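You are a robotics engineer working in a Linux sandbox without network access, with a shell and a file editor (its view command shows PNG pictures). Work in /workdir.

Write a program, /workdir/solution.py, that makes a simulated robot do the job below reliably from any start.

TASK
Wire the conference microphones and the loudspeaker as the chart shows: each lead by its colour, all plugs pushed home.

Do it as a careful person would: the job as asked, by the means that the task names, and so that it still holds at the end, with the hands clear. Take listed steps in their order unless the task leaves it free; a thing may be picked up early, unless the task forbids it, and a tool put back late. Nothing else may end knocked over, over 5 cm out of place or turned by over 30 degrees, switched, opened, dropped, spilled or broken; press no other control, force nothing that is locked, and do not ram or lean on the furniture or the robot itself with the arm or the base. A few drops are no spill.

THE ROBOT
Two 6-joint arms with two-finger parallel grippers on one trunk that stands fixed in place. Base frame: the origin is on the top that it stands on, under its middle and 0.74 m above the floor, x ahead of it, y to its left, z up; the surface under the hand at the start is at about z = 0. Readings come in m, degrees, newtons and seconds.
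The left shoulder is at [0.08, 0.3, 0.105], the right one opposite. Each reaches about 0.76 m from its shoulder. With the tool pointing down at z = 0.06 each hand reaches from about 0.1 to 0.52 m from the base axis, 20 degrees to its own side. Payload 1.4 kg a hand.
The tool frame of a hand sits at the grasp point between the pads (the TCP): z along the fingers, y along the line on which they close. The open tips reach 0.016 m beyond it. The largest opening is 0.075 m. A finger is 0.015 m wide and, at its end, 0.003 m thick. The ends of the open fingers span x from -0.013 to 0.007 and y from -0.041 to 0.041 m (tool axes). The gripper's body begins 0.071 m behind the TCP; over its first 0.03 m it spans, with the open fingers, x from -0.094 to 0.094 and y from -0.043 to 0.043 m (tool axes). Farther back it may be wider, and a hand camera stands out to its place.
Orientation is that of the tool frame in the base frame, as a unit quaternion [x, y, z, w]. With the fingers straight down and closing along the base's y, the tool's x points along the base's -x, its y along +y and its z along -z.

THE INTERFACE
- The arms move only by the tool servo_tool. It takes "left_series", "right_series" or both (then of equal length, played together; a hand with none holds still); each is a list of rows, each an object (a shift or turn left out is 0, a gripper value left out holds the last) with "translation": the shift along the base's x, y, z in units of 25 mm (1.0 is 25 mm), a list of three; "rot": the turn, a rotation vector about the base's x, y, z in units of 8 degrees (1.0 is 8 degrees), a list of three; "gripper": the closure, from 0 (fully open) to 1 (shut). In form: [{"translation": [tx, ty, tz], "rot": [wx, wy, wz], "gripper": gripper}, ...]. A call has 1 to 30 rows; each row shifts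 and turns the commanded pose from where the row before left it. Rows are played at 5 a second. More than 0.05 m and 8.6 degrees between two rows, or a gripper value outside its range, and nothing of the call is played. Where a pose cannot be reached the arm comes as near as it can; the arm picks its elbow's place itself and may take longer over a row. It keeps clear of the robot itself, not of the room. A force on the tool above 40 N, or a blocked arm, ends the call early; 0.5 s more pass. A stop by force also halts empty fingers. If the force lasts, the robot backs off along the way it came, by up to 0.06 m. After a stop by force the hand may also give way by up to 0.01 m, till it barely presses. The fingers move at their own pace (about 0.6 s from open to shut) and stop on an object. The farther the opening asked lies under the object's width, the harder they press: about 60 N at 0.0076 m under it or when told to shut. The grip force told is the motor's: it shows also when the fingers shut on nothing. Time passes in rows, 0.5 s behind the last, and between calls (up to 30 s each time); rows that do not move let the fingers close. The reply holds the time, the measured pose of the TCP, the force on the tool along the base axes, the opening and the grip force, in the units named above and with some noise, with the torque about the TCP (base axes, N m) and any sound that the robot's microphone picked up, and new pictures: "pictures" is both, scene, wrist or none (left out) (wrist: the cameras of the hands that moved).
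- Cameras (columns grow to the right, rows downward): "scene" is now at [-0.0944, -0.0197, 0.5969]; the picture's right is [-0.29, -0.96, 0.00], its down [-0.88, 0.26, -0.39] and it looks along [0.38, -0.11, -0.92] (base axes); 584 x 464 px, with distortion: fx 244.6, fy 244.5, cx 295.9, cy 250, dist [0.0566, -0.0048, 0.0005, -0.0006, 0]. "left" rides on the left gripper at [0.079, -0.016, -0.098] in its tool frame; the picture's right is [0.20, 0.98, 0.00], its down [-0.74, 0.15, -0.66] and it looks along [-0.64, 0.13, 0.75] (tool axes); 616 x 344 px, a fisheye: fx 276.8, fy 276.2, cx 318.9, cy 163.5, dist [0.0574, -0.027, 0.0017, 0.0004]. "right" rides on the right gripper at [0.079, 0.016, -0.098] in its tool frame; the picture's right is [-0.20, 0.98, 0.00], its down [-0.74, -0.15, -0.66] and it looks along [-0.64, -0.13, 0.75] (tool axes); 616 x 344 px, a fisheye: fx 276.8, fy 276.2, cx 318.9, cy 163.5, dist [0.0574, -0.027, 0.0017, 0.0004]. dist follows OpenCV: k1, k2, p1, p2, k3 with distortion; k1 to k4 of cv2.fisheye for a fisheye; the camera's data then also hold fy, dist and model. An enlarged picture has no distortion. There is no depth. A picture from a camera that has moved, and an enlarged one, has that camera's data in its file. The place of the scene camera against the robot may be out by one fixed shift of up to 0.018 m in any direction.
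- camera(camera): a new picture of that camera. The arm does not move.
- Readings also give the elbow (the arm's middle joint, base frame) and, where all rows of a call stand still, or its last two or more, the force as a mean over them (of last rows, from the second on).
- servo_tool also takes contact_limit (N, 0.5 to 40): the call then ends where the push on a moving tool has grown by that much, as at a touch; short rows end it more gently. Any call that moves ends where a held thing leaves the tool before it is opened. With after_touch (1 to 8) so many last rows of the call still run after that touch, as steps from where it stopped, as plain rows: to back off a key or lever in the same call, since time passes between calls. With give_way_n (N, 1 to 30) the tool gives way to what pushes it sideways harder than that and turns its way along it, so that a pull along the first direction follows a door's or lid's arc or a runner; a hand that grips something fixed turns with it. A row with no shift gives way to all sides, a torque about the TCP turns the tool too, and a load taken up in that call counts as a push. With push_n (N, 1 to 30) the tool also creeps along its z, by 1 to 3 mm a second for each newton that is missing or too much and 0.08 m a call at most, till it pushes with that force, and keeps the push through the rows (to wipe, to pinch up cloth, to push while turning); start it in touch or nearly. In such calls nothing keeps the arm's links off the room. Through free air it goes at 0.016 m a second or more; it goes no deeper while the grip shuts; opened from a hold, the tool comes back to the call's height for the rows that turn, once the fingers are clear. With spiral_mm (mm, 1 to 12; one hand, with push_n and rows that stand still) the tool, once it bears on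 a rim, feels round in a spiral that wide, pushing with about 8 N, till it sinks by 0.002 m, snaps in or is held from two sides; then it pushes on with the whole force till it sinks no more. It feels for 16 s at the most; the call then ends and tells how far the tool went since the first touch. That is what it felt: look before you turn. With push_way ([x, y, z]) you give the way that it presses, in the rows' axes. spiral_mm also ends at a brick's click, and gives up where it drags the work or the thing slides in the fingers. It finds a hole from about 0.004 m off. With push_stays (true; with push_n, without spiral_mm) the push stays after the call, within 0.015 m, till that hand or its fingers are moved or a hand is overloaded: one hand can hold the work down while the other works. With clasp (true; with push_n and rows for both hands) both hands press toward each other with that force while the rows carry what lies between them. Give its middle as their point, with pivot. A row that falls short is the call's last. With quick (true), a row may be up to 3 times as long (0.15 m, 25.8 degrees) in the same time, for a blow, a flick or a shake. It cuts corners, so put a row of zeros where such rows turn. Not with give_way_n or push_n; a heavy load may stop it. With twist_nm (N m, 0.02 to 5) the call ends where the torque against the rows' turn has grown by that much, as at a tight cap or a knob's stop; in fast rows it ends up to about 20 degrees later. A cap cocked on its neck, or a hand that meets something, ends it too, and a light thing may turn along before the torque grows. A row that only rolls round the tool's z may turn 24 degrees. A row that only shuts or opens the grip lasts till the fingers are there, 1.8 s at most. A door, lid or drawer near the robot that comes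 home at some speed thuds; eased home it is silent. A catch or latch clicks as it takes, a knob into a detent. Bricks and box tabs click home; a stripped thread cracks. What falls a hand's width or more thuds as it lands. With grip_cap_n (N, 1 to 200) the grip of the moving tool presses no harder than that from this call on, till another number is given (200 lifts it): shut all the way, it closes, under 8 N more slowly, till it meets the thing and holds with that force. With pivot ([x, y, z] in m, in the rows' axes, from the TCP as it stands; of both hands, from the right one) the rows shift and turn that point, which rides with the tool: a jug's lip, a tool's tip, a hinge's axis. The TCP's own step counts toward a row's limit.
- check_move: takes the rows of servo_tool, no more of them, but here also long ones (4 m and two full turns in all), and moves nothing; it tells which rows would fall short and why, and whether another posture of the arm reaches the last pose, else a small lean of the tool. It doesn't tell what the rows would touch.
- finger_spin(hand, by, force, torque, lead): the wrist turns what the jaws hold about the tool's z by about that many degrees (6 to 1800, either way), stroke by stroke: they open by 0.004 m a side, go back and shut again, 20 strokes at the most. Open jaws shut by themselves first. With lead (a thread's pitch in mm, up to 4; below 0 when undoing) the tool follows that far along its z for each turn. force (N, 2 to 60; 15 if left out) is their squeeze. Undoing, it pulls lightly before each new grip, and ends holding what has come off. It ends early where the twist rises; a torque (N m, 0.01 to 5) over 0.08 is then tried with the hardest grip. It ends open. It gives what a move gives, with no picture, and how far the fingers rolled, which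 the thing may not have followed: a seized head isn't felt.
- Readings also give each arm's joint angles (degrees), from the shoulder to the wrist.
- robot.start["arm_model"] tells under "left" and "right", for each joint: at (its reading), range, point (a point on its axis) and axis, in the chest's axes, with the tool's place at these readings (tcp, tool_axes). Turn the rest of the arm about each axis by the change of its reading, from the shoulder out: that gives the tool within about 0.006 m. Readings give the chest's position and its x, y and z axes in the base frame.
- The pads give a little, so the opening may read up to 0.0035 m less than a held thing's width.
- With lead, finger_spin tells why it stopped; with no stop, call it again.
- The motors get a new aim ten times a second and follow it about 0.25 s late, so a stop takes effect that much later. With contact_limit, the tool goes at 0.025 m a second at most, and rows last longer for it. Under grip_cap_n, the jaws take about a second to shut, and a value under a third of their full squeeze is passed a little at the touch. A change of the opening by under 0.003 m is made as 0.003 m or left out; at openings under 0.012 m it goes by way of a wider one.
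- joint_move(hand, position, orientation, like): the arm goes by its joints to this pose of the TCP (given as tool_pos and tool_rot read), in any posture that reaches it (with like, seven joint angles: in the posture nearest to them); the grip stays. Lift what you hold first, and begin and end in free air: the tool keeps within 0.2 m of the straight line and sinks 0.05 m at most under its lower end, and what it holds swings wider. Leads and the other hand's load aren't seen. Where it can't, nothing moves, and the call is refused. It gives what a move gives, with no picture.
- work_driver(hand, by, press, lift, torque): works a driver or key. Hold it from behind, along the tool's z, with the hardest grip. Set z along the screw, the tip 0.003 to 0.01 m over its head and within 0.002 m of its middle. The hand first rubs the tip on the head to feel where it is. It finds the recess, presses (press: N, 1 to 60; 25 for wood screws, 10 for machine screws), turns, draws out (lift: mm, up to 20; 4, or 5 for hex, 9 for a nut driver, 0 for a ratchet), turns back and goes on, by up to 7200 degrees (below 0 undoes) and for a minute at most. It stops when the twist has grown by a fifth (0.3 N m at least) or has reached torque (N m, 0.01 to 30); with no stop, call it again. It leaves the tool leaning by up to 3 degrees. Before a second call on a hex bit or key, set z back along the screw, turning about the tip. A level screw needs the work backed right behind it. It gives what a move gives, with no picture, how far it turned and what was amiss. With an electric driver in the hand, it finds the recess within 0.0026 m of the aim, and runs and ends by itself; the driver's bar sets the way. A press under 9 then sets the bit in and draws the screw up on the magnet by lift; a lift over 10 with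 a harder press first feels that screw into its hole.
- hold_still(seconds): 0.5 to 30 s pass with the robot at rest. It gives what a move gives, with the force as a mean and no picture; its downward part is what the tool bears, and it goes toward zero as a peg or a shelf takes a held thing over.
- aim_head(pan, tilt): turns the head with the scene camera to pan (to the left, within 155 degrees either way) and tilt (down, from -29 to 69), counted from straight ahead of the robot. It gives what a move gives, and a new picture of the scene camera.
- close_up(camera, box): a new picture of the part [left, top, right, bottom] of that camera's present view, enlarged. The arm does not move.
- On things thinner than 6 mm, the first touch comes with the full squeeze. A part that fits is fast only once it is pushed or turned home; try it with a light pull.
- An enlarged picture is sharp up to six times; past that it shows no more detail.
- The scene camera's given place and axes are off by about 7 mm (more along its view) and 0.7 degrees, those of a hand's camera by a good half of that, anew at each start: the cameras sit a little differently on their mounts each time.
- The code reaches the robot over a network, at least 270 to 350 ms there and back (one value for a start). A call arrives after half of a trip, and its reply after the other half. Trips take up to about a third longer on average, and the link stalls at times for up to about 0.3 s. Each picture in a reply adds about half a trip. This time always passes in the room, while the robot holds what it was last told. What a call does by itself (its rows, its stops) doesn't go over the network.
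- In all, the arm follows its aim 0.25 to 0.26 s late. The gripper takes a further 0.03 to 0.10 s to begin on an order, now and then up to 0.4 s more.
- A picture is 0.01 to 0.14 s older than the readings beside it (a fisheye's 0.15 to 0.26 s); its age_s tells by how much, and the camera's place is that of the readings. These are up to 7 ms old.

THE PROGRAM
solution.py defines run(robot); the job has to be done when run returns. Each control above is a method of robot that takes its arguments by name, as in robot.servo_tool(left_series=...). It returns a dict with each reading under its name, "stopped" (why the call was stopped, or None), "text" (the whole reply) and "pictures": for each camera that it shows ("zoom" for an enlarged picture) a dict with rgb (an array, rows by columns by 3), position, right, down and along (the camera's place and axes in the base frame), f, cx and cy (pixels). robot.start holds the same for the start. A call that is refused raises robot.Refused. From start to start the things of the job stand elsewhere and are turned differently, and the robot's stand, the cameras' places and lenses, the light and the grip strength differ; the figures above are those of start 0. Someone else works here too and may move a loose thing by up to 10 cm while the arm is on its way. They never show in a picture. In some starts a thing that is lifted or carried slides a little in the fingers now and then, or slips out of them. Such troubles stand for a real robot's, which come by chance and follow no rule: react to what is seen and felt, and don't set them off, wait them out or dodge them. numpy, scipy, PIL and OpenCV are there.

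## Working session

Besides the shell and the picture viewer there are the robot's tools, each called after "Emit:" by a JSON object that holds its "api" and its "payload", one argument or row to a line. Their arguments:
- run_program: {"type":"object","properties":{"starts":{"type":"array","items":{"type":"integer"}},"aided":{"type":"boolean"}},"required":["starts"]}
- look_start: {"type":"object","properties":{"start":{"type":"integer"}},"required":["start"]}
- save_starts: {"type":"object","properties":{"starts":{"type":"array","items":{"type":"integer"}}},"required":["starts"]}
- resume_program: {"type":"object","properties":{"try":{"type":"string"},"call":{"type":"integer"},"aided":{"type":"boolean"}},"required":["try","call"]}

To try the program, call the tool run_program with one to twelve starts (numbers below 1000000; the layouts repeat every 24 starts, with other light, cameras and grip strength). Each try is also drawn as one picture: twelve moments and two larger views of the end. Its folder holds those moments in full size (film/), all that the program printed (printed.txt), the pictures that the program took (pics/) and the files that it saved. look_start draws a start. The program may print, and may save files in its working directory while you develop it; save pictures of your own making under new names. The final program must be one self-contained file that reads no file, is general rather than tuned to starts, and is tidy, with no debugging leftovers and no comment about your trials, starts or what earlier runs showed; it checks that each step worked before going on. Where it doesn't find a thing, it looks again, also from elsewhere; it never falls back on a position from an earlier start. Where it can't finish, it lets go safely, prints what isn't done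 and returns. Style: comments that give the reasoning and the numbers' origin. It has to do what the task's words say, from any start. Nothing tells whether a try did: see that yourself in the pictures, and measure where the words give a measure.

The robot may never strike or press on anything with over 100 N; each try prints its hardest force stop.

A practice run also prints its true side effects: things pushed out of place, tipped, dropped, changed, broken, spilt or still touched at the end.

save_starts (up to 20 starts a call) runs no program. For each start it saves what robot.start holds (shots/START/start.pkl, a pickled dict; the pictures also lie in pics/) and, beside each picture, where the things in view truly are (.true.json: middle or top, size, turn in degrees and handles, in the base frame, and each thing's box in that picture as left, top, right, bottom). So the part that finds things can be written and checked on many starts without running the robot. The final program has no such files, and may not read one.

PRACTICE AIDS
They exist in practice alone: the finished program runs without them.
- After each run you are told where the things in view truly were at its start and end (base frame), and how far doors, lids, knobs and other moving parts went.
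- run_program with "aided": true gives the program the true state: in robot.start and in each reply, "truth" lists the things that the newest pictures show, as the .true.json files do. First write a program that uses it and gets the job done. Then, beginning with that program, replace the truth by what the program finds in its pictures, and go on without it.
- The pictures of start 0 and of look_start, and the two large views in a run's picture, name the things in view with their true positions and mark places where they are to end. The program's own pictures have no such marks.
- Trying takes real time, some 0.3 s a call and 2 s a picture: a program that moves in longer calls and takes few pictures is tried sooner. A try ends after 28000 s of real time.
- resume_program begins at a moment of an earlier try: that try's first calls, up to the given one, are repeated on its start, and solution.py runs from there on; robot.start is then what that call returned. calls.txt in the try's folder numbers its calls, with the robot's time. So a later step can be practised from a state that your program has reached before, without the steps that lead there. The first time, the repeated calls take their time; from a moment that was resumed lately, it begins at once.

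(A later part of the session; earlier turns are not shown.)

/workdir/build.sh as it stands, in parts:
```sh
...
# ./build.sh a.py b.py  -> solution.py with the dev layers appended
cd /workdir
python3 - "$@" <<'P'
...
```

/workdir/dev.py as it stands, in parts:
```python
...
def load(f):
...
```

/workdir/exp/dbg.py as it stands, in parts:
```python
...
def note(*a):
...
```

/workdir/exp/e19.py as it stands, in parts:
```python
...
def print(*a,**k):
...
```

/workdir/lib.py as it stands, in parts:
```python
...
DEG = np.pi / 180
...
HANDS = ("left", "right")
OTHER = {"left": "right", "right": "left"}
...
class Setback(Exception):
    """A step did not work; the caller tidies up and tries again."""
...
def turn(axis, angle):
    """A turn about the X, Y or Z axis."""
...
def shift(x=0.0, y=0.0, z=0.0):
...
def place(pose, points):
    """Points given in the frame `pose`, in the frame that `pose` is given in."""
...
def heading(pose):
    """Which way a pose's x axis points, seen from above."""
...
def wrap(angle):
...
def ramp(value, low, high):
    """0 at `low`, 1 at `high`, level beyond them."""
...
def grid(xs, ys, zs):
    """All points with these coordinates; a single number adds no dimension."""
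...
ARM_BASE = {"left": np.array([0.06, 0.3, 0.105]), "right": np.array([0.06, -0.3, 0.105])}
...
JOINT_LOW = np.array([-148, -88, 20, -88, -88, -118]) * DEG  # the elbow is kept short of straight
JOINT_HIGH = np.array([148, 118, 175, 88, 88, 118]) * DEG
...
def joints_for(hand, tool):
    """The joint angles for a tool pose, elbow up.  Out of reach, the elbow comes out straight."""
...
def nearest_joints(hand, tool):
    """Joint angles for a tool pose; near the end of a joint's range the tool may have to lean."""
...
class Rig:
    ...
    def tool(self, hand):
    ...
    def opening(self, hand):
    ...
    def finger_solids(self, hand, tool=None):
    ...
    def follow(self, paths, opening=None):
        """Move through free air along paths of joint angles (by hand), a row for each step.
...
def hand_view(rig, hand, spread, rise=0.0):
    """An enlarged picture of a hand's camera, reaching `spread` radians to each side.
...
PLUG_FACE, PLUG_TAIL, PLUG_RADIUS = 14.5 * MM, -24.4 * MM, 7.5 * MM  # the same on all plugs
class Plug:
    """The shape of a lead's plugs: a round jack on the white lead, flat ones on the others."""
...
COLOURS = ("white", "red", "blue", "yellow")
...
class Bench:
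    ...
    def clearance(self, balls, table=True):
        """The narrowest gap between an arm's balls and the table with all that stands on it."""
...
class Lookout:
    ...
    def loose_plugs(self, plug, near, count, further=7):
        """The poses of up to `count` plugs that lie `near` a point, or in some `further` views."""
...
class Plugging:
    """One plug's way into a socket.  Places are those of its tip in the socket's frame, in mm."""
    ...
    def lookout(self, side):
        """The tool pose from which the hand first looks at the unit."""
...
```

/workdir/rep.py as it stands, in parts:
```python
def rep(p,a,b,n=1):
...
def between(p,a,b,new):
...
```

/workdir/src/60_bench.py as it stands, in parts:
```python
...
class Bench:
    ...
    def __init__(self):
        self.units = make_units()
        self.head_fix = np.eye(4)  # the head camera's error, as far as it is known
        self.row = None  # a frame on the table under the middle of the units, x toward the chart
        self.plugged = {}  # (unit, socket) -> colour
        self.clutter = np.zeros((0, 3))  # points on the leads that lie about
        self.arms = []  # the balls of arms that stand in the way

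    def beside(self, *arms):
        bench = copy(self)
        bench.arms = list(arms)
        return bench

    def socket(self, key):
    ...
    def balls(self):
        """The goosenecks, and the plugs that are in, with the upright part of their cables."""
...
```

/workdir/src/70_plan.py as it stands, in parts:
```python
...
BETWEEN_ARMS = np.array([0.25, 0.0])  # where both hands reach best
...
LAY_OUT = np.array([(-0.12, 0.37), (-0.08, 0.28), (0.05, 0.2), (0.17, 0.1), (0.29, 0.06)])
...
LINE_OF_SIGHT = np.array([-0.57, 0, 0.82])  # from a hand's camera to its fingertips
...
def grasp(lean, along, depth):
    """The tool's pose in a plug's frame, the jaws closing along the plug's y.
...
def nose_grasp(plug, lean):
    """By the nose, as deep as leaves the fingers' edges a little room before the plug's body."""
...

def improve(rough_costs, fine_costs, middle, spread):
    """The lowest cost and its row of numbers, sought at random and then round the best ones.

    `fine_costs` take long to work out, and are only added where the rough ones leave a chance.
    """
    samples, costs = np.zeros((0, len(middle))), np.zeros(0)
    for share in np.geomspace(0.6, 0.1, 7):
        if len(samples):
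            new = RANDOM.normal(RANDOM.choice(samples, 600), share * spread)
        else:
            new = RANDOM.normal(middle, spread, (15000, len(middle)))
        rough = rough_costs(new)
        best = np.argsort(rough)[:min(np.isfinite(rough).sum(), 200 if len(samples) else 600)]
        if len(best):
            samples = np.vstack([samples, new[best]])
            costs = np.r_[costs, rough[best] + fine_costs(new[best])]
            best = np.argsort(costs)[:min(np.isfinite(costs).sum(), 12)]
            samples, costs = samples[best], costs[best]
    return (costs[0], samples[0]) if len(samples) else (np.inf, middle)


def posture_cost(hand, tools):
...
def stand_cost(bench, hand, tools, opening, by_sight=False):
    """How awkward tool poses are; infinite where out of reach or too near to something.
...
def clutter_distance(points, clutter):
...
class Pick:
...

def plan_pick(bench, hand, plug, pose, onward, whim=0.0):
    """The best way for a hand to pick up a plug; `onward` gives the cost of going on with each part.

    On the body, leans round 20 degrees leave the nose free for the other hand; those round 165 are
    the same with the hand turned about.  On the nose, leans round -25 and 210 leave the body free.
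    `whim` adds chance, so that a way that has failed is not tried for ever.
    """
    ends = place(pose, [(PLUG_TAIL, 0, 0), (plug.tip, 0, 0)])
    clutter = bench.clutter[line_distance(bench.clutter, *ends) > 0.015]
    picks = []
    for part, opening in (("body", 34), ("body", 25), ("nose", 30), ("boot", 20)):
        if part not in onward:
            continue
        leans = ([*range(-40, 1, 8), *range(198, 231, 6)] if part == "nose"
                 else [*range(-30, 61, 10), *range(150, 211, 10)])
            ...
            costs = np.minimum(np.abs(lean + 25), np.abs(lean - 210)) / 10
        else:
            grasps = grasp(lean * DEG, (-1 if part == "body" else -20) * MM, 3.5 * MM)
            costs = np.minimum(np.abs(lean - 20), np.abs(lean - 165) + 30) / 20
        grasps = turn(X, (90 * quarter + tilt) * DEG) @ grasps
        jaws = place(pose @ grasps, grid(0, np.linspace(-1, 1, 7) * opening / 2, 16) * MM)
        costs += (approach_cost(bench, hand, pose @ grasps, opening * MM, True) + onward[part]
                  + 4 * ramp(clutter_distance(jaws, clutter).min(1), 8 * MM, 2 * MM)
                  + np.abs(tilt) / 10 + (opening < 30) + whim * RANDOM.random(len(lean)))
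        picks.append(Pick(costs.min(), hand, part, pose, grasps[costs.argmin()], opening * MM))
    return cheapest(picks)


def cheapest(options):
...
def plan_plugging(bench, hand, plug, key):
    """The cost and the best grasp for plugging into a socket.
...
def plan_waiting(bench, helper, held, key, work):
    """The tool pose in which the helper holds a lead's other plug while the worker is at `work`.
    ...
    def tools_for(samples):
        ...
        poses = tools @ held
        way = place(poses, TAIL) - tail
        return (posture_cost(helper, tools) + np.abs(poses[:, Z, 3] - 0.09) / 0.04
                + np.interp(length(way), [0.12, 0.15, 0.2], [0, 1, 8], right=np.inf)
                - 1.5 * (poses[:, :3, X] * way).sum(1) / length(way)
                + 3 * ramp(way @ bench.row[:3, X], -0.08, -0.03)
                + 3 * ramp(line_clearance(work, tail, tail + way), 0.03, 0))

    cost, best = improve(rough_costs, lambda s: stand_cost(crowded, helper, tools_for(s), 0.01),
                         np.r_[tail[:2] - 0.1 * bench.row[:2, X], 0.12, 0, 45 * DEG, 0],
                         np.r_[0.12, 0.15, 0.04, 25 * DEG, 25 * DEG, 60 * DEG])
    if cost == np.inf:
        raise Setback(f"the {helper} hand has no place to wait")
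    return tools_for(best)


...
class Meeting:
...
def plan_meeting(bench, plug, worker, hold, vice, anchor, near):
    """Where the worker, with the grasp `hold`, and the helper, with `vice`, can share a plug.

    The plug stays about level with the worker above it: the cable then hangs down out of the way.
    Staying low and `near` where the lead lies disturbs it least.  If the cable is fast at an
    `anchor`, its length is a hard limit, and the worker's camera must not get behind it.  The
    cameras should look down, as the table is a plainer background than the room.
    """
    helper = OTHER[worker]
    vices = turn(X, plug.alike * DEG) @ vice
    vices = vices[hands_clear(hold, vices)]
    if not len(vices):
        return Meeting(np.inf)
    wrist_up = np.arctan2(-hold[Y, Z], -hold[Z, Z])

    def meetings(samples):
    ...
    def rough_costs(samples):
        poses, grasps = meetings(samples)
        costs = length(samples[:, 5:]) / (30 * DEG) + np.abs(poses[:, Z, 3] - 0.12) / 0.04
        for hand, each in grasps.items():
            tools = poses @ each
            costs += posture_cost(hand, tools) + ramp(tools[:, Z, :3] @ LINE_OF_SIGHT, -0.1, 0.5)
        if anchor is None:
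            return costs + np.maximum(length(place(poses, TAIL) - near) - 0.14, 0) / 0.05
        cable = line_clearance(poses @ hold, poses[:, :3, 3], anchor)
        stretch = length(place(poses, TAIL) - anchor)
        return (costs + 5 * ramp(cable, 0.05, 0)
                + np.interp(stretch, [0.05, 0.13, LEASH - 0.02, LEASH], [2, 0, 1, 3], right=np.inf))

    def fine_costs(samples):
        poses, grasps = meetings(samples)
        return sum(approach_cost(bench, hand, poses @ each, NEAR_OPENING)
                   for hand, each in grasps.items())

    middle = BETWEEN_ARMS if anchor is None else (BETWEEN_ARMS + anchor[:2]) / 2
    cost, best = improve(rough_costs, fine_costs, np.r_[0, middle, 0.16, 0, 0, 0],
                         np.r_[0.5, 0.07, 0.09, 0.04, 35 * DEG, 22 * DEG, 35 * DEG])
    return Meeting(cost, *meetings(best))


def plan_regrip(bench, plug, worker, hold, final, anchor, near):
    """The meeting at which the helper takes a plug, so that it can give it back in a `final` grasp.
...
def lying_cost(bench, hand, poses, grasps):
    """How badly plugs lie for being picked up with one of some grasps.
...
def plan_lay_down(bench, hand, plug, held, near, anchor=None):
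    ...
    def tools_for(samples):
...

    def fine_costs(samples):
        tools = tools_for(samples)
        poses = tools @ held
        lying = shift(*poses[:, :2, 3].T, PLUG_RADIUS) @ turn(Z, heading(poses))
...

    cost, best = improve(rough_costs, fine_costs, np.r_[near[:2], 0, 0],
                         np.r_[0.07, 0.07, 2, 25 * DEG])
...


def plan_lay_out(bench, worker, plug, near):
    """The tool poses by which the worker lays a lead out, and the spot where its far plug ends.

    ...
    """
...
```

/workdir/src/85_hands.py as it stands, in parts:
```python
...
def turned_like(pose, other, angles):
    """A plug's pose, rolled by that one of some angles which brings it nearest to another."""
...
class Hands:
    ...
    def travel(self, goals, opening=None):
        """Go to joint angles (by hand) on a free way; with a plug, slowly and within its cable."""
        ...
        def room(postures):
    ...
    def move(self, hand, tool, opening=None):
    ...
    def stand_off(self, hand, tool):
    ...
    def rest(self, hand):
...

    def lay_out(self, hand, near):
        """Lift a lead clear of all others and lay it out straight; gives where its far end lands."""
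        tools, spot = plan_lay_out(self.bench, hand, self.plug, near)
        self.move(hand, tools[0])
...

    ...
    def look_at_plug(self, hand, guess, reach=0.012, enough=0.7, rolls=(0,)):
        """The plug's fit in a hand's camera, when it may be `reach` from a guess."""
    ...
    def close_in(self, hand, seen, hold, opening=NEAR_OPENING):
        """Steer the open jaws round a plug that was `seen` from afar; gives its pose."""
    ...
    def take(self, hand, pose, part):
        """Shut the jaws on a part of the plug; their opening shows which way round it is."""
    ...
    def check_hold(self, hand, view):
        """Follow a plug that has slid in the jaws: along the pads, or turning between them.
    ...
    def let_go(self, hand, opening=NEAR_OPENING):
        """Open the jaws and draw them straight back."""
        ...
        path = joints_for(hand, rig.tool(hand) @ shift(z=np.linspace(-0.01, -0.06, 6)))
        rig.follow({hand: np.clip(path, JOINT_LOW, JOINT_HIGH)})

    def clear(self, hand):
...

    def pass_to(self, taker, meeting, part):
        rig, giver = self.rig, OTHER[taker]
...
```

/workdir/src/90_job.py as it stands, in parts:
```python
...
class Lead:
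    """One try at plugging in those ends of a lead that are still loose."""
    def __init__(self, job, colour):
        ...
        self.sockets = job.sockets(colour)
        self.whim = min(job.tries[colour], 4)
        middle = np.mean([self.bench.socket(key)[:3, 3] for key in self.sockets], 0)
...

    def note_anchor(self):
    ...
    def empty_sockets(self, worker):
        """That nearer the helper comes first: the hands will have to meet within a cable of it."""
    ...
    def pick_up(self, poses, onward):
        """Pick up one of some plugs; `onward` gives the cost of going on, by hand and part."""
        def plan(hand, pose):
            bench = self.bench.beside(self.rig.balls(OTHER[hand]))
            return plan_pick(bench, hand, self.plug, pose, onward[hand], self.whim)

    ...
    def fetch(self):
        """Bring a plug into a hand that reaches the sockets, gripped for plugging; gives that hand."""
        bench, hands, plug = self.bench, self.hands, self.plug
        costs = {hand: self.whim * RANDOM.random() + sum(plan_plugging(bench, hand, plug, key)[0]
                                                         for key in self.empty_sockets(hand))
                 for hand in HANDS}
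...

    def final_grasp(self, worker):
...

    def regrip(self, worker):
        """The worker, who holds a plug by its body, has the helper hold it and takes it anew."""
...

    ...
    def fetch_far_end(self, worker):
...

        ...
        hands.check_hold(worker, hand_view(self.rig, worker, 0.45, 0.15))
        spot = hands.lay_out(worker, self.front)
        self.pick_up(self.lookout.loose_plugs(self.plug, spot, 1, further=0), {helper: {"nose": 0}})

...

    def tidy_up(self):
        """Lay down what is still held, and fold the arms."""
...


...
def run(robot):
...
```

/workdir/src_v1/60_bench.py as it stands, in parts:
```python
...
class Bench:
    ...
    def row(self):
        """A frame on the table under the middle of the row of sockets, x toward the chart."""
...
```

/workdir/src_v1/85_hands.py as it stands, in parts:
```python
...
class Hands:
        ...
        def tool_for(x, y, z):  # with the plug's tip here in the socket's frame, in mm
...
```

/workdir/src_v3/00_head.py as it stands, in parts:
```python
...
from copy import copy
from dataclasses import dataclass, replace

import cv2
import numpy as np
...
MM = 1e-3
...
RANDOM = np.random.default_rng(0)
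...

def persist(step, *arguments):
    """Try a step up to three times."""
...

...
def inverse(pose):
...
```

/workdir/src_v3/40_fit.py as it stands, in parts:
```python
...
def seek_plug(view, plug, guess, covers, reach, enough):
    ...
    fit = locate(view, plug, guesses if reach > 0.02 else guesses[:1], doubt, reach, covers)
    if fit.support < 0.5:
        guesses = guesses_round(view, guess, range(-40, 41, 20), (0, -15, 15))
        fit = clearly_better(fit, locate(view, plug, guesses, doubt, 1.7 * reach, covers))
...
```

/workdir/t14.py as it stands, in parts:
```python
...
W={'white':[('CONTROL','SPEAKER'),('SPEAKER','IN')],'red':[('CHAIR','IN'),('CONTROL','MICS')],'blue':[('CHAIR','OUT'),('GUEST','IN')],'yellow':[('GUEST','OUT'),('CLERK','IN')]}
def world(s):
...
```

```bash
cd /workdir && cat > /tmp/e.py <<'E'
import sys;sys.path.insert(0,'/workdir')
from rep import *
p='src/70_plan.py'
between(p,'def plan_lay_out',None,'''LAY_PITCH = [45]


def plan_lay_out(bench, worker, plug):
    """The tool poses by which the worker lays a lead out, and the spot where its far plug ends.

    That is a clear spot with the plug's nose toward the helper, though the cable's curl may draw it
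    0.1 m further.  The hand goes along the row with its camera leading.  It leans well forward, so
    that the curl lies down flat instead of arching up and rolling the far plug over.
    """
    helper = OTHER[worker]
    grasps = [turn(X, np.pi) @ nose_grasp(plug, 210 * DEG)]
    behind, heights = LAY_OUT.T[..., None]
    across = heading(bench.row) + np.sign(ARM_BASE[helper][Y]) * 90 * DEG

    def landings(samples):
        x, y, yaw, _ = np.transpose(samples)
        return shift(x, y, PLUG_RADIUS) @ turn(Z, across + yaw)

    def ways(samples):
        poses, lean = landings(samples), np.transpose(samples)[3]
        x, y, _ = np.moveaxis((poses @ shift(x=-behind))[..., :3, 3], -1, 0)
        yaw = np.arctan2(y - ARM_BASE[worker][Y], x - ARM_BASE[worker][X])
        pitch = lean + (60 * DEG - lean) * ramp(heights, 0.06, 0.34)
        roll = np.clip(wrap(yaw[-1] - heading(poses)), -98 * DEG, 98 * DEG)
        return shift(x, y, heights) @ turn(Z, yaw) @ turn(Y, np.pi - pitch) @ turn(Z, roll)

    def rough_costs(samples):
        track = place(landings(samples), grid(np.linspace(-0.06, 0.03, 4), 0, 0))
        return (posture_cost(worker, ways(samples)).mean(0) + np.abs(samples[:, 2]) / (15 * DEG)
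                + np.abs(samples[:, 3] - LAY_PITCH[0] * DEG) / (10 * DEG)
                + 4 * ramp(clutter_distance(track, bench.clutter), 0.05, 0.01).mean(1))

    def fine_costs(samples):
        cable = place(landings(samples), grid([0, -0.08, -0.16, -0.24], 0, 0))
        return (sum(stand_cost(bench, worker, tools, 2 * PLUG_RADIUS) for tools in ways(samples))
                + 6 * ramp(bench.clearance((cable, np.zeros(4)), table=False), 0.13, 0.02)
                + np.mean([lying_cost(bench, helper, landings(samples) @ shift(*off), grasps)
                           for off in ((0, -0.03), (0, 0.03), (-0.1, 0))], 0))

    cost, best = improve(rough_costs, fine_costs, np.r_[BETWEEN_ARMS, 0, 40 * DEG],
                         np.r_[0.05, 0.08, 15 * DEG, 15 * DEG])
    if cost == np.inf:
        raise Setback("there is no place to lay the lead out")
    return ways([best])[:, 0], landings(best)[:3, 3]
''')
rep('src/85_hands.py','def lay_out(self, hand, near):','def lay_out(self, hand):')
rep('src/85_hands.py','plan_lay_out(self.bench, hand, self.plug, near)','plan_lay_out(self.bench, hand, self.plug)')
rep('src/90_job.py','hands.lay_out(worker, self.front)','hands.lay_out(worker)')
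E
python3 /tmp/e.py; ./build.sh; cat > t40.py <<'E'
from t14 import *
np.set_printoptions(precision=0)
for s in map(int,sys.argv[1:]):
    b,PL=world(s);b.clutter=np.array([[5,5,0.]])
    for w in HANDS:
        t=time.time();T,spot=plan_lay_out(b,w,Plug('red'))
        print(s,w,'row',b.row[:2,3]*1e3,'%.0f'%(heading(b.row)/DEG),'spot',spot[:2]*1e3,'top',T[0,:2,3]*1e3,'end',T[-1,:2,3]*1e3,'pitch %.0f'%(np.arccos(-T[-1,2,2])/DEG),joints_for(w,T[-1])/DEG,'%.1fs'%(time.time()-t))
E
python3 t40.py 0 1 3 5 9 20
```

```text
0 left row [443. -82.] -1 spot [252. -47.] top [ 245. -167.] end [267. 242.] pitch 43 [-37. -50. 161.  28.  15. -61.] 1.4s
0 right row [443. -82.] -1 spot [254.  48.] top [249. 168.] end [ 265. -242.] pitch 41 [ 37. -49. 159.  30. -14.  60.] 1.4s
1 left row [435. -35.] -1 spot [253. -49.] top [ 247. -169.] end [268. 241.] pitch 43 [-37. -49. 161.  28.  14. -61.] 1.4s
1 right row [435. -35.] -1 spot [253.  44.] top [246. 164.] end [ 270. -246.] pitch 43 [ 36. -49. 161.  28. -14.  63.] 1.4s
3 left row [445. -83.] -4 spot [253. -49.] top [ 244. -169.] end [274. 240.] pitch 43 [-36. -47. 160.  26.  14. -63.] 1.4s
3 right row [445. -83.] -4 spot [257.  43.] top [253. 163.] end [ 268. -247.] pitch 43 [ 36. -50. 161.  28. -15.  62.] 1.4s
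5 left row [437. -31.] -2 spot [253. -44.] top [ 247. -164.] end [267. 245.] pitch 42 [-36. -50. 160.  29.  14. -62.] 1.4s
5 right row [437. -31.] -2 spot [247.  44.] top [245. 164.] end [ 250. -246.] pitch 39 [ 39. -51. 158.  36. -14.  57.] 1.4s
9 left row [440. -35.] -0 spot [253. -48.] top [ 246. -168.] end [270. 242.] pitch 43 [-37. -49. 160.  28.  14. -62.] 1.4s
9 right row [440. -35.] -0 spot [252.  46.] top [245. 166.] end [ 268. -243.] pitch 43 [ 37. -50. 161.  28. -15.  62.] 1.4s
20 left row [441.  81.] -44 spot [217. 145.] top [133.  59.] end [419. 353.] pitch 45 [ -2.  -8. 145.  -2.   7. -91.] 1.4s
20 right row [441.  81.] -44 spot [208.  75.] top [298. 154.] end [  -8. -118.] pitch 40 [ 88. -53. 158.  36.  14. -51.] 1.2s
```

```bash
cd /workdir && cat > /tmp/e.py <<'E'
import sys;sys.path.insert(0,'/workdir')
from rep import *
between('src/00_head.py','def persist','# -----','''def persist(step, *arguments, tries=3, recover=lambda: None):
    """Try a step till it works, but only so often."""
    for _ in range(tries - 1):
        with suppress(Setback):
            return step(*arguments)
        recover()
    return step(*arguments)


''')
rep('src/60_bench.py','''stand in the way

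''','''stand in the way
        self.whim = 0  # chance in the plans' costs, so that a way that has failed is not tried for ever

    def vary(self):
        self.whim = min(self.whim + 1, 4)

''')
p='src/70_plan.py'
rep(p,'def improve(rough_costs, fine_costs, middle, spread):','def improve(rough_costs, fine_costs, whim, middle, spread):')
rep(p,'''    for share in np.geomspace(0.6, 0.1, 7):''','''    wave = RANDOM.normal(0, 0.7 / spread)
    for share in np.geomspace(0.6, 0.1, 7):''')
rep(p,'rough = rough_costs(new)\n','rough = rough_costs(new) + whim / 2 * np.sin((new - middle) @ wave)\n')
rep(p,'def plan_pick(bench, hand, plug, pose, onward, whim=0.0):','def plan_pick(bench, hand, plug, pose, onward):')
rep(p,"    `whim` adds chance, so that a way that has failed is not tried for ever.\n","")
rep(p,'+ whim * RANDOM.random(len(lean))','+ bench.whim * RANDOM.random(len(lean))')
rep(p,'''    cost, best = improve(rough_costs, lambda s: stand_cost(crowded, helper, tools_for(s), 0.01),
''','''    def fine_costs(samples):
        return stand_cost(crowded, helper, tools_for(samples), 0.01)

    cost, best = improve(rough_costs, fine_costs, bench.whim,
''')
rep(p,'improve(rough_costs, fine_costs, np.r_[0, middle','improve(rough_costs, fine_costs, bench.whim, np.r_[0, middle')
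rep(p,'improve(rough_costs, fine_costs, np.r_[near[:2]','improve(rough_costs, fine_costs, bench.whim, np.r_[near[:2]')
rep(p,'improve(rough_costs, fine_costs, np.r_[BETWEEN_ARMS','improve(rough_costs, fine_costs, bench.whim, np.r_[BETWEEN_ARMS')
rep(p,'''            costs += posture_cost(hand, tools) + ramp(tools[:, Z, :3] @ LINE_OF_SIGHT, -0.1, 0.5)
''','''            rise = tools[:, Z, :3] @ LINE_OF_SIGHT
            costs += (posture_cost(hand, tools) + ramp(rise, -0.1, 0.5)
                      + 4 * (plug.colour == "white") * ramp(rise, -0.7, 0))
''')
rep(p,'''    cameras should look down, as the table is a plainer background than the room.
''','''    cameras should look down, as the table is a plainer background than the room, against which a
    white plug hardly shows at all.
''')
rep('src/40_fit.py','    if fit.support < 0.5:\n        guesses = guesses_round','    if fit.support < (0.7 if reach > 0.02 else 0.5):\n        guesses = guesses_round')

p='src/85_hands.py'
between(p,'    def pass_to',None,'''    def pass_to(self, taker, part, plan):
        """One hand takes the plug from the other; `plan` gives the meeting for the giver's grasp."""
        rig, giver = self.rig, OTHER[taker]

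        def meet():
            meeting = plan(inverse(self.held[giver]))
            if meeting.cost == np.inf:
                raise Setback("the hands cannot meet")
            held = turned_like(self.held[giver], inverse(meeting.grasps[giver]), self.plug.alike)
            self.move(giver, meeting.pose @ inverse(held))
            pose = rig.tool(giver) @ held
            guess = shift(*self.mismatch[taker]) @ pose
            self.stand_off(taker, guess @ meeting.grasps[taker])
            self.plug.jaws = rig.finger_solids(giver, inverse(held))
            try:
                seen = self.look_at_plug(taker, guess, 0.035)
                seen = self.close_in(taker, seen, meeting.grasps[taker])
            finally:
                self.plug.jaws = ()
            self.take(taker, seen, part)
            error = 0.8 * (seen - pose)[:3, 3]
            self.mismatch = {taker: error, giver: -error}

        def recover():
            self.clear(taker)
            if rig.opening(giver) < 2 * MM:
                raise Setback(f"the {self.plug.colour} plug has slipped out")
            with suppress(Setback):  # a plug that is held by its nose may be hidden by the fingers
                self.check_hold(giver, hand_view(rig, giver, 0.45, 0.15))
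            self.bench.vary()

        persist(meet, recover=recover)
        self.let_go(giver)
''')
rep(p,'''        rig.follow({hand: np.clip(path, JOINT_LOW, JOINT_HIGH)})
''','''        with suppress(Setback):  # the way on is planned from wherever the hand gets to
            rig.follow({hand: np.clip(path, JOINT_LOW, JOINT_HIGH)})
''')

p='src/90_job.py'
rep(p,'self.whim = min(job.tries[colour], 4)','self.bench.whim = min(job.tries[colour], 4)')
rep(p,'onward[hand], self.whim)','onward[hand])')
rep(p,'''self.whim * RANDOM.random() + sum(plan_plugging(bench, hand, plug, key)[0]
                                                         for''','''bench.whim * RANDOM.random() + sum(plan_plugging(bench, hand, plug, key)[0]
                                                          for''')
between(p,'    def regrip(self','    def tidy_up','''    def meeting(self, worker, vice, roll=0):
        """Where the worker can take a plug for plugging from the helper's grasp, the `vice`."""
        hold = turn(X, roll) @ self.final_grasp(worker)
        return plan_meeting(self.bench, self.plug, worker, hold, vice, self.hands.anchor, self.front)

    def regrip(self, worker):
        """The worker, who holds a plug by its body, has the helper hold it and takes it anew."""
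        hands, final = self.hands, self.final_grasp(worker)
        hands.pass_to(OTHER[worker], "nose", lambda hold: plan_regrip(
            self.bench, self.plug, worker, hold, final, hands.anchor, self.front))
        hands.pass_to(worker, "body", partial(self.meeting, worker))
        hands.rest(OTHER[worker])

    def hand_over(self, worker):
        """The helper, who has picked a plug up by its nose, gives it to the worker.

        If the helper's fingers are in the way of the plug's wide faces, it takes another round.
        """
        hands, helper = self.hands, OTHER[worker]
        if self.meeting(worker, inverse(hands.held[helper])).cost < 4:
            hands.pass_to(worker, "body", partial(self.meeting, worker))
            hands.rest(helper)
        else:
            hands.pass_to(worker, "body", partial(self.meeting, worker, roll=90 * DEG))
            self.regrip(worker)

    def fetch_far_end(self, worker):
        """Bring the other plug into the helper's hand.

        Left loose, it would be dragged up against the units, where no hand gets at it.
        """
        hands, helper = self.hands, OTHER[worker]
        hands.clear(helper)
        hands.check_hold(worker, hand_view(self.rig, worker, 0.45, 0.15))
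        spot = hands.lay_out(worker)
        self.pick_up(self.lookout.loose_plugs(self.plug, spot, 1, further=0), {helper: {"nose": 0}})

    def carry_both(self, plugging):
        worker, helper = plugging.hand, OTHER[plugging.hand]
        waiting = plan_waiting(self.bench, helper, self.hands.held[helper], plugging.key,
                               plugging.tool_for(0, 0, 0))
        self.hands.travel({worker: nearest_joints(worker, plugging.lookout(0)),
                           helper: nearest_joints(helper, waiting)})

    def plug_last(self, worker):
        key, = self.empty_sockets(worker)
        away = (self.bench.socket(key)[:3, 3] - self.hands.anchor) @ self.bench.row[:3, Y]
        Plugging(self.hands, worker, key).run(np.sign(away))

    def connect(self):
        worker = self.fetch()
        if self.hands.anchor is None:
            persist(self.fetch_far_end, worker, tries=5, recover=self.bench.vary)
            plugging = Plugging(self.hands, worker, self.empty_sockets(worker)[0])
            persist(self.carry_both, plugging, recover=self.bench.vary)
            plugging.run(0)
            self.note_anchor()
            persist(self.hands.rest, worker)
            self.hand_over(worker)
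        self.plug_last(worker)

''')
rep('src/00_head.py','from dataclasses import dataclass, replace\n','from dataclasses import dataclass, replace\nfrom functools import partial\n')
E
python3 /tmp/e.py
cat > exp/e22.py <<'E'
# trial lay-outs before going on
_ffe2=Lead.fetch_far_end
_DONE=[]
def _ff2(s,w):
    if not _DONE:
        _DONE.append(1)
        for p in (45,25,45):
            LAY_PITCH[0]=p;s.bench.whim=1
            try:
                spot=s.hands.lay_out(w);P=s.lookout.loose_plugs(s.plug,spot,1,further=0);h=OTHER[w]
                k=P and plan_pick(s.bench.beside(s.rig.balls(w)),h,s.plug,P[0],{'nose':0})
                note('TRIAL',p,'%.1f'%k.cost if P else None)
            except Setback as e: note('TRIAL',p,e)
        LAY_PITCH[0]=45;s.bench.whim=0
    _ffe2(s,w)
Lead.fetch_far_end=_ff2
E
./build.sh exp/dbg.py exp/e19.py exp/e20.py exp/e22.py; cat > t41.py <<'E'
from t14 import *
np.set_printoptions(precision=2)
def e3(p): return '%s y%.0f d%.0f'%(np.round(p[:3,3]*100).astype(int),heading(p)/DEG,-np.arcsin(p[2,0])/DEG)
for s in (0,5,20):
    b,PL=world(s);b.clutter=np.array([[5,5,0.]]);pl=Plug('white');w='left'
    k=cheapest([plan_pick(b,w,pl,p,{'body':0}) for p in PL['white']]);fin=plan_plugging(b,w,pl,W['white'][0])[1];near=np.mean(PL['white'],0)[:3,3]
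    t=time.time();R=plan_regrip(b,pl,w,k.grasp,fin,None,near);M=plan_meeting(b,pl,w,fin,R.grasps['right'],None,near)
    for m in (R,M): print(s,'%.1f'%m.cost,e3(m.pose),[round((m.pose@m.grasps[h])[2,:3]@LINE_OF_SIGHT,2) for h in HANDS],inverse(m.grasps['right'])[:3,0],'%.0fs'%(time.time()-t))
    print([round(np.arccos(plan_plugging(b,'left' if c in('white','red') else 'right',Plug(c),k)[1][0,2])/DEG) for c in W for k in W[c]])
import pickle
print({s:COLOURS[int(abs(pickle.load(open(f'shots/{s}/start.pkl','rb'))['left_tool_pos'][0])*1e4)%4][0] for s in range(24)})
E
python3 t41.py
```

```text
0 4.3 [28 10 11] y-57 d-1 [np.float64(-0.56), np.float64(-0.72)] [-0.57 -0.   -0.82] 2s
0 2.2 [33 21 11] y-68 d-6 [np.float64(-0.85), np.float64(-0.59)] [-0.57 -0.   -0.82] 2s
[33, 45, 39, 33, 39, 39, 39, 39]
5 3.6 [33 17 12] y-59 d-3 [np.float64(-0.67), np.float64(-0.68)] [-0.57 -0.   -0.82] 2s
5 1.0 [31 24 12] y-56 d-6 [np.float64(-0.88), np.float64(-0.73)] [-0.57 -0.   -0.82] 2s
[33, 45, 39, 33, 39, 39, 39, 39]
20 12.3 [38 24 12] y-63 d-10 [np.float64(-0.42), np.float64(-0.54)] [-0.87  0.   -0.5 ] 3s
20 8.6 [33 14 16] y-89 d-0 [np.float64(-0.85), np.float64(-0.11)] [-0.87  0.   -0.5 ] 3s
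[33, 54, 39, 33, 33, 33, 33, 33]
{0: 'b', 1: 'y', 2: 'b', 3: 'b', 4: 'b', 5: 'r', 6: 'y', 7: 'w', 8: 'w', 9: 'b', 10: 'y', 11: 'b', 12: 'w', 13: 'y', 14: 'y', 15: 'w', 16: 'y', 17: 'y', 18: 'w', 19: 'y', 20: 'w', 21: 'r', 22: 'r', 23: 'y'}
```

Emit:
{"api": "run_program", "payload": {
  "starts": [1,3,5,7,9,12,20,21]
}}

```text
start 1: the program ran to its end; ended at 493 s after 225 calls; force stops 0; side effects: none; picture: runs/035_start1/film.png
truly, at the start (base frame, m): white lead middle [0.189, 0.273, 0.003]; white plug middle [0.281, 0.306, 0.008], turned -92.0 degrees; white plug middle [0.278, 0.234, 0.008], turned -92.0 degrees; red lead middle [0.219, 0.085, 0.006]; red plug middle [0.307, 0.132, 0.008], turned -84.0 degrees; red plug middle [0.309, 0.061, 0.008], turned -82.0 degrees; blue lead middle [0.237, -0.045, 0.005]; blue plug middle [0.332, -0.021, 0.008], turned -95.0 degrees; blue plug middle [0.322, -0.091, 0.008], turned -97.0 degrees; yellow lead middle [0.256, -0.285, 0.003]; yellow plug middle [0.308, -0.204, 0.008], turned -55.0 degrees; yellow plug middle [0.349, -0.263, 0.008], turned -55.0 degrees; loudspeaker middle [0.472, 0.301, 0.076], turned -88.0 degrees; clerk microphone middle [0.459, -0.357, 0.115], turned -89.0 degrees; control unit middle [0.463, 0.13, 0.021], turned -90.0 degrees; guest microphone middle [0.463, -0.2, 0.115], turned -90.0 degrees
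truly, at the end (base frame, m): white lead middle [0.189, 0.273, 0.003]; white plug middle [0.281, 0.306, 0.008], turned -92.0 degrees; white plug middle [0.278, 0.234, 0.008], turned -92.0 degrees; red lead middle [0.219, 0.085, 0.005]; red plug middle [0.307, 0.132, 0.008], turned -83.0 degrees; red plug middle [0.309, 0.061, 0.008], turned -82.0 degrees; blue lead middle [0.239, -0.043, 0.004]; blue plug middle [0.338, 0.006, 0.008], turned -79.0 degrees; blue plug middle [0.322, -0.091, 0.008], turned -97.0 degrees; yellow lead middle [0.431, -0.251, 0.084]; yellow plug middle [0.434, -0.234, 0.055], turned 0.0 degrees; yellow plug middle [0.43, -0.324, 0.055], turned -179.0 degrees; loudspeaker middle [0.472, 0.301, 0.076], turned -88.0 degrees; clerk microphone middle [0.459, -0.358, 0.115], turned -88.0 degrees; guest microphone middle [0.463, -0.2, 0.115], turned -90.0 degrees; control unit middle [0.463, 0.13, 0.021], turned -90.0 degrees

start 3: the program ran to its end; ended at 374 s after 164 calls; force stops 0; side effects: none; picture: runs/035_start3/film.png
truly, at the start (base frame, m): white lead middle [0.186, 0.178, 0.003]; white plug middle [0.275, 0.218, 0.008], turned -87.0 degrees; white plug middle [0.278, 0.146, 0.008], turned -87.0 degrees; red lead middle [0.236, 0.019, 0.003]; red plug middle [0.309, 0.082, 0.008], turned -71.0 degrees; red plug middle [0.332, 0.014, 0.008], turned -71.0 degrees; blue lead middle [0.218, -0.132, 0.003]; blue plug middle [0.308, -0.095, 0.008], turned -90.0 degrees; blue plug middle [0.308, -0.167, 0.008], turned -90.0 degrees; yellow lead middle [0.233, -0.309, 0.003]; yellow plug middle [0.327, -0.286, 0.008], turned -99.0 degrees; yellow plug middle [0.317, -0.358, 0.008], turned -98.0 degrees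; loudspeaker middle [0.518, 0.249, 0.076], turned -79.0 degrees; guest microphone middle [0.463, -0.25, 0.115], turned -90.0 degrees; clerk microphone middle [0.46, -0.389, 0.115], turned -88.0 degrees; control unit middle [0.463, 0.08, 0.021], turned -90.0 degrees
truly, at the end (base frame, m): white lead middle [0.186, 0.178, 0.003]; white plug middle [0.275, 0.218, 0.008], turned -87.0 degrees; white plug middle [0.278, 0.146, 0.008], turned -87.0 degrees; red lead middle [0.236, 0.018, 0.003]; red plug middle [0.309, 0.082, 0.008], turned -71.0 degrees; red plug middle [0.332, 0.014, 0.008], turned -71.0 degrees; blue lead middle [0.443, -0.194, 0.122]; blue plug middle [0.432, -0.133, 0.055], turned 0.0 degrees; blue plug middle [0.434, -0.216, 0.055], turned 180.0 degrees; yellow lead middle [0.233, -0.309, 0.003]; yellow plug middle [0.327, -0.286, 0.008], turned -99.0 degrees; yellow plug middle [0.317, -0.358, 0.008], turned -98.0 degrees; guest microphone middle [0.463, -0.25, 0.115], turned -90.0 degrees; loudspeaker middle [0.518, 0.249, 0.076], turned -79.0 degrees; clerk microphone middle [0.46, -0.389, 0.115], turned -88.0 degrees; control unit middle [0.463, 0.08, 0.021], turned -90.0 degrees

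start 5: the program ran to its end; ended at 370 s after 161 calls; force stops 0; side effects: none; picture: runs/035_start5/film.png
truly, at the start (base frame, m): white lead middle [0.224, 0.293, 0.003]; white plug middle [0.32, 0.313, 0.008], turned -100.0 degrees; white plug middle [0.308, 0.242, 0.008], turned -99.0 degrees; red lead middle [0.249, 0.106, 0.003]; red plug middle [0.344, 0.125, 0.008], turned -100.0 degrees; red plug middle [0.331, 0.054, 0.008], turned -100.0 degrees; blue lead middle [0.204, -0.133, 0.005]; blue plug middle [0.278, -0.071, 0.008], turned -73.0 degrees; blue plug middle [0.3, -0.141, 0.008], turned -73.0 degrees; yellow lead middle [0.247, -0.227, 0.003]; yellow plug middle [0.344, -0.23, 0.008], turned -114.0 degrees; yellow plug middle [0.314, -0.296, 0.008], turned -114.0 degrees; loudspeaker middle [0.484, 0.304, 0.076], turned -94.0 degrees; clerk microphone middle [0.456, -0.344, 0.115], turned -91.0 degrees; control unit middle [0.463, 0.13, 0.021], turned -90.0 degrees; guest microphone middle [0.463, -0.2, 0.115], turned -90.0 degrees
truly, at the end (base frame, m): white lead middle [0.224, 0.293, 0.003]; white plug middle [0.32, 0.313, 0.008], turned -100.0 degrees; white plug middle [0.308, 0.242, 0.008], turned -100.0 degrees; red lead middle [0.448, 0.049, 0.099]; red plug middle [0.431, -0.02, 0.055], turned -3.0 degrees; red plug middle [0.434, 0.074, 0.055], turned 180.0 degrees; blue lead middle [0.203, -0.117, 0.005]; blue plug middle [0.283, -0.066, 0.008], turned -83.0 degrees; blue plug middle [0.3, -0.14, 0.008], turned -79.0 degrees; yellow lead middle [0.247, -0.227, 0.003]; yellow plug middle [0.344, -0.23, 0.008], turned -114.0 degrees; yellow plug middle [0.314, -0.296, 0.008], turned -114.0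 degrees; loudspeaker middle [0.484, 0.304, 0.076], turned -94.0 degrees; clerk microphone middle [0.456, -0.344, 0.115], turned -91.0 degrees; guest microphone middle [0.463, -0.2, 0.115], turned -90.0 degrees; control unit middle [0.463, 0.13, 0.021], turned -90.0 degrees

start 7: the program ran to its end; ended at 722 s after 284 calls; force stops 1, the hardest at 40 N; side effects: none; picture: runs/035_start7/film.png
truly, at the start (base frame, m): white lead middle [0.164, 0.186, 0.004]; white plug middle [0.248, 0.244, 0.008], turned -75.0 degrees; white plug middle [0.26, 0.161, 0.007], turned -83.0 degrees; red lead middle [0.224, 0.069, 0.005]; red plug middle [0.306, 0.125, 0.008], turned -76.0 degrees; red plug middle [0.317, 0.054, 0.008], turned -77.0 degrees; blue lead middle [0.22, -0.061, 0.004]; blue plug middle [0.317, -0.053, 0.008], turned -105.0 degrees; blue plug middle [0.296, -0.121, 0.008], turned -107.0 degrees; yellow lead middle [0.244, -0.2, 0.003]; yellow plug middle [0.34, -0.21, 0.008], turned -118.0 degrees; yellow plug middle [0.307, -0.273, 0.008], turned -118.0 degrees; loudspeaker middle [0.457, 0.293, 0.076], turned -88.0 degrees; clerk microphone middle [0.487, -0.349, 0.115], turned -98.0 degrees; guest microphone middle [0.456, -0.197, 0.115], turned -87.0 degrees; control unit middle [0.463, 0.13, 0.021], turned -90.0 degrees
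truly, at the end (base frame, m): white lead middle [0.451, 0.215, 0.091]; white plug middle [0.427, 0.292, 0.047], turned -157.0 degrees; white plug middle [0.434, 0.186, 0.047], turned 105.0 degrees; red lead middle [0.242, 0.119, 0.005]; red plug middle [0.32, 0.129, 0.008], turned -112.0 degrees; red plug middle [0.334, 0.068, 0.008], turned -104.0 degrees; blue lead middle [0.227, -0.015, 0.004]; blue plug middle [0.305, -0.019, 0.008], turned -125.0 degrees; blue plug middle [0.295, -0.117, 0.008], turned -134.0 degrees; yellow lead middle [0.244, -0.2, 0.003]; yellow plug middle [0.34, -0.21, 0.008], turned -118.0 degrees; yellow plug middle [0.307, -0.273, 0.008], turned -118.0 degrees; loudspeaker middle [0.456, 0.293, 0.076], turned -88.0 degrees; guest microphone middle [0.456, -0.198, 0.115], turned -89.0 degrees; clerk microphone middle [0.487, -0.349, 0.115], turned -98.0 degrees; control unit middle [0.463, 0.13, 0.021], turned -90.0 degrees

start 9: the program ran to its end; ended at 362 s after 138 calls; force stops 0; side effects: none; picture: runs/035_start9/film.png
truly, at the start (base frame, m): white lead middle [0.252, 0.3, 0.003]; white plug middle [0.337, 0.349, 0.008], turned -82.0 degrees; white plug middle [0.348, 0.278, 0.008], turned -82.0 degrees; red lead middle [0.221, 0.089, 0.003]; red plug middle [0.292, 0.154, 0.008], turned -69.0 degrees; red plug middle [0.318, 0.087, 0.008], turned -69.0 degrees; blue lead middle [0.204, -0.128, 0.003]; blue plug middle [0.293, -0.091, 0.008], turned -89.0 degrees; blue plug middle [0.294, -0.163, 0.008], turned -89.0 degrees; yellow lead middle [0.172, -0.301, 0.003]; yellow plug middle [0.264, -0.27, 0.008], turned -93.0 degrees; yellow plug middle [0.26, -0.342, 0.008], turned -93.0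 degrees; loudspeaker middle [0.478, 0.304, 0.076], turned -84.0 degrees; clerk microphone middle [0.478, -0.359, 0.115], turned -97.0 degrees; guest microphone middle [0.463, -0.2, 0.115], turned -90.0 degrees; control unit middle [0.463, 0.13, 0.021], turned -90.0 degrees
truly, at the end (base frame, m): white lead middle [0.252, 0.3, 0.003]; white plug middle [0.337, 0.349, 0.008], turned -82.0 degrees; white plug middle [0.348, 0.278, 0.008], turned -82.0 degrees; red lead middle [0.221, 0.089, 0.003]; red plug middle [0.292, 0.154, 0.008], turned -69.0 degrees; red plug middle [0.318, 0.087, 0.008], turned -69.0 degrees; blue lead middle [0.272, -0.195, 0.003]; blue plug middle [0.327, -0.228, 0.008], turned -136.0 degrees; blue plug middle [0.303, -0.135, 0.008], turned -22.0 degrees; yellow lead middle [0.175, -0.308, 0.003]; yellow plug middle [0.264, -0.27, 0.008], turned -94.0 degrees; yellow plug middle [0.265, -0.383, 0.008], turned -113.0 degrees; loudspeaker middle [0.478, 0.304, 0.076], turned -84.0 degrees; clerk microphone middle [0.478, -0.359, 0.115], turned -97.0 degrees; guest microphone middle [0.463, -0.2, 0.115], turned -90.0 degrees; control unit middle [0.463, 0.13, 0.021], turned -90.0 degrees

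start 12: the program ran to its end; ended at 446 s after 191 calls; force stops 0; side effects: none; picture: runs/035_start12/film.png
truly, at the start (base frame, m): white lead middle [0.249, 0.293, 0.003]; white plug middle [0.331, 0.346, 0.008], turned -78.0 degrees; white plug middle [0.345, 0.276, 0.008], turned -78.0 degrees; red lead middle [0.223, 0.098, 0.003]; red plug middle [0.311, 0.138, 0.008], turned -88.0 degrees; red plug middle [0.314, 0.066, 0.008], turned -88.0 degrees; blue lead middle [0.135, -0.065, 0.003]; blue plug middle [0.229, -0.04, 0.008], turned -97.0 degrees; blue plug middle [0.22, -0.112, 0.008], turned -97.0 degrees; yellow lead middle [0.232, -0.321, 0.003]; yellow plug middle [0.323, -0.289, 0.008], turned -93.0 degrees; yellow plug middle [0.32, -0.361, 0.008], turned -93.0 degrees; loudspeaker middle [0.464, 0.308, 0.076], turned -87.0 degrees; clerk microphone middle [0.482, -0.361, 0.115], turned -105.0 degrees; guest microphone middle [0.463, -0.2, 0.115], turned -90.0 degrees; control unit middle [0.463, 0.13, 0.021], turned -90.0 degrees
truly, at the end (base frame, m): white lead middle [0.441, 0.229, 0.069]; white plug middle [0.435, 0.306, 0.047], turned -122.0 degrees; white plug middle [0.434, 0.186, 0.047], turned 111.0 degrees; red lead middle [0.223, 0.099, 0.003]; red plug middle [0.311, 0.138, 0.008], turned -88.0 degrees; red plug middle [0.314, 0.066, 0.008], turned -89.0 degrees; blue lead middle [0.136, -0.064, 0.003]; blue plug middle [0.229, -0.04, 0.008], turned -99.0 degrees; blue plug middle [0.22, -0.112, 0.008], turned -97.0 degrees; yellow lead middle [0.232, -0.321, 0.003]; yellow plug middle [0.323, -0.289, 0.008], turned -93.0 degrees; yellow plug middle [0.32, -0.361, 0.008], turned -93.0 degrees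; loudspeaker middle [0.464, 0.308, 0.076], turned -87.0 degrees; guest microphone middle [0.463, -0.2, 0.115], turned -90.0 degrees; clerk microphone middle [0.482, -0.361, 0.115], turned -105.0 degrees; control unit middle [0.463, 0.13, 0.021], turned -90.0 degrees

start 20: the program ran to its end; ended at 522 s after 147 calls; force stops 0; side effects: none; picture: runs/035_start20/film.png
truly, at the start (base frame, m): white lead middle [0.465, 0.451, 0.003]; white plug middle [0.546, 0.396, 0.008], turned -145.0 degrees; white plug middle [0.487, 0.356, 0.008], turned -145.0 degrees; red lead middle [0.387, 0.332, 0.003]; red plug middle [0.477, 0.298, 0.008], turned -132.0 degrees; red plug middle [0.429, 0.245, 0.008], turned -132.0 degrees; blue lead middle [0.243, 0.266, 0.003]; blue plug middle [0.31, 0.196, 0.008], turned -158.0 degrees; blue plug middle [0.243, 0.169, 0.008], turned -158.0 degrees; yellow lead middle [0.192, 0.103, 0.003]; yellow plug middle [0.281, 0.06, 0.008], turned -139.0 degrees; yellow plug middle [0.227, 0.013, 0.008], turned -139.0 degrees; control unit middle [0.561, 0.189, 0.021], turned -135.0 degrees; chair microphone middle [0.433, 0.062, 0.115], turned -135.0 degrees; clerk microphone middle [0.272, -0.184, 0.115], turned -134.0 degrees; loudspeaker middle [0.702, 0.276, 0.076], turned -137.0 degrees
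truly, at the end (base frame, m): white lead middle [0.491, 0.361, 0.009]; white plug middle [0.426, 0.315, 0.008], turned -39.0 degrees; white plug middle [0.464, 0.4, 0.008], turned -139.0 degrees; red lead middle [0.387, 0.333, 0.003]; red plug middle [0.478, 0.301, 0.008], turned -134.0 degrees; red plug middle [0.429, 0.244, 0.008], turned -133.0 degrees; blue lead middle [0.244, 0.266, 0.003]; blue plug middle [0.31, 0.196, 0.008], turned -159.0 degrees; blue plug middle [0.243, 0.169, 0.008], turned -158.0 degrees; yellow lead middle [0.192, 0.102, 0.003]; yellow plug middle [0.281, 0.06, 0.008], turned -138.0 degrees; yellow plug middle [0.227, 0.013, 0.008], turned -139.0 degrees; clerk microphone middle [0.272, -0.184, 0.115], turned -134.0 degrees; guest microphone middle [0.327, -0.045, 0.115], turned -135.0 degrees; chair microphone middle [0.433, 0.062, 0.115], turned -135.0 degrees; control unit middle [0.561, 0.189, 0.021], turned -135.0 degrees

start 21: the program ran to its end; ended at 385 s after 164 calls; force stops 0; side effects: none; picture: runs/035_start21/film.png
truly, at the start (base frame, m): white lead middle [0.268, 0.424, 0.003]; white plug middle [0.366, 0.429, 0.008], turned -109.0 degrees; white plug middle [0.343, 0.36, 0.008], turned -109.0 degrees; red lead middle [0.254, 0.085, 0.003]; red plug middle [0.303, 0.169, 0.008], turned -52.0 degrees; red plug middle [0.347, 0.112, 0.008], turned -52.0 degrees; blue lead middle [0.245, -0.088, 0.003]; blue plug middle [0.324, -0.033, 0.008], turned -77.0 degrees; blue plug middle [0.341, -0.103, 0.008], turned -77.0 degrees; yellow lead middle [0.194, -0.27, 0.003]; yellow plug middle [0.252, -0.192, 0.008], turned -58.0 degrees; yellow plug middle [0.289, -0.254, 0.008],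 turned -58.0 degrees; control unit middle [0.463, 0.23, 0.021], turned -90.0 degrees; clerk microphone middle [0.482, -0.248, 0.115], turned -97.0 degrees; loudspeaker middle [0.504, 0.41, 0.076], turned -71.0 degrees; guest microphone middle [0.463, -0.1, 0.115], turned -90.0 degrees
truly, at the end (base frame, m): white lead middle [0.268, 0.424, 0.003]; white plug middle [0.366, 0.429, 0.008], turned -109.0 degrees; white plug middle [0.343, 0.36, 0.008], turned -109.0 degrees; red lead middle [0.441, 0.112, 0.096]; red plug middle [0.434, 0.084, 0.055], turned 0.0 degrees; red plug middle [0.435, 0.174, 0.055], turned 0.0 degrees; blue lead middle [0.245, -0.088, 0.003]; blue plug middle [0.324, -0.033, 0.008], turned -77.0 degrees; blue plug middle [0.341, -0.103, 0.008], turned -77.0 degrees; yellow lead middle [0.194, -0.27, 0.003]; yellow plug middle [0.252, -0.192, 0.008], turned -58.0 degrees; yellow plug middle [0.289, -0.254, 0.008], turned -58.0 degrees; control unit middle [0.463, 0.23, 0.021], turned -90.0 degrees; loudspeaker middle [0.504, 0.41, 0.076], turned -71.0 degrees; clerk microphone middle [0.482, -0.248, 0.115], turned -97.0 degrees; guest microphone middle [0.463, -0.1, 0.115], turned -90.0 degrees
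```

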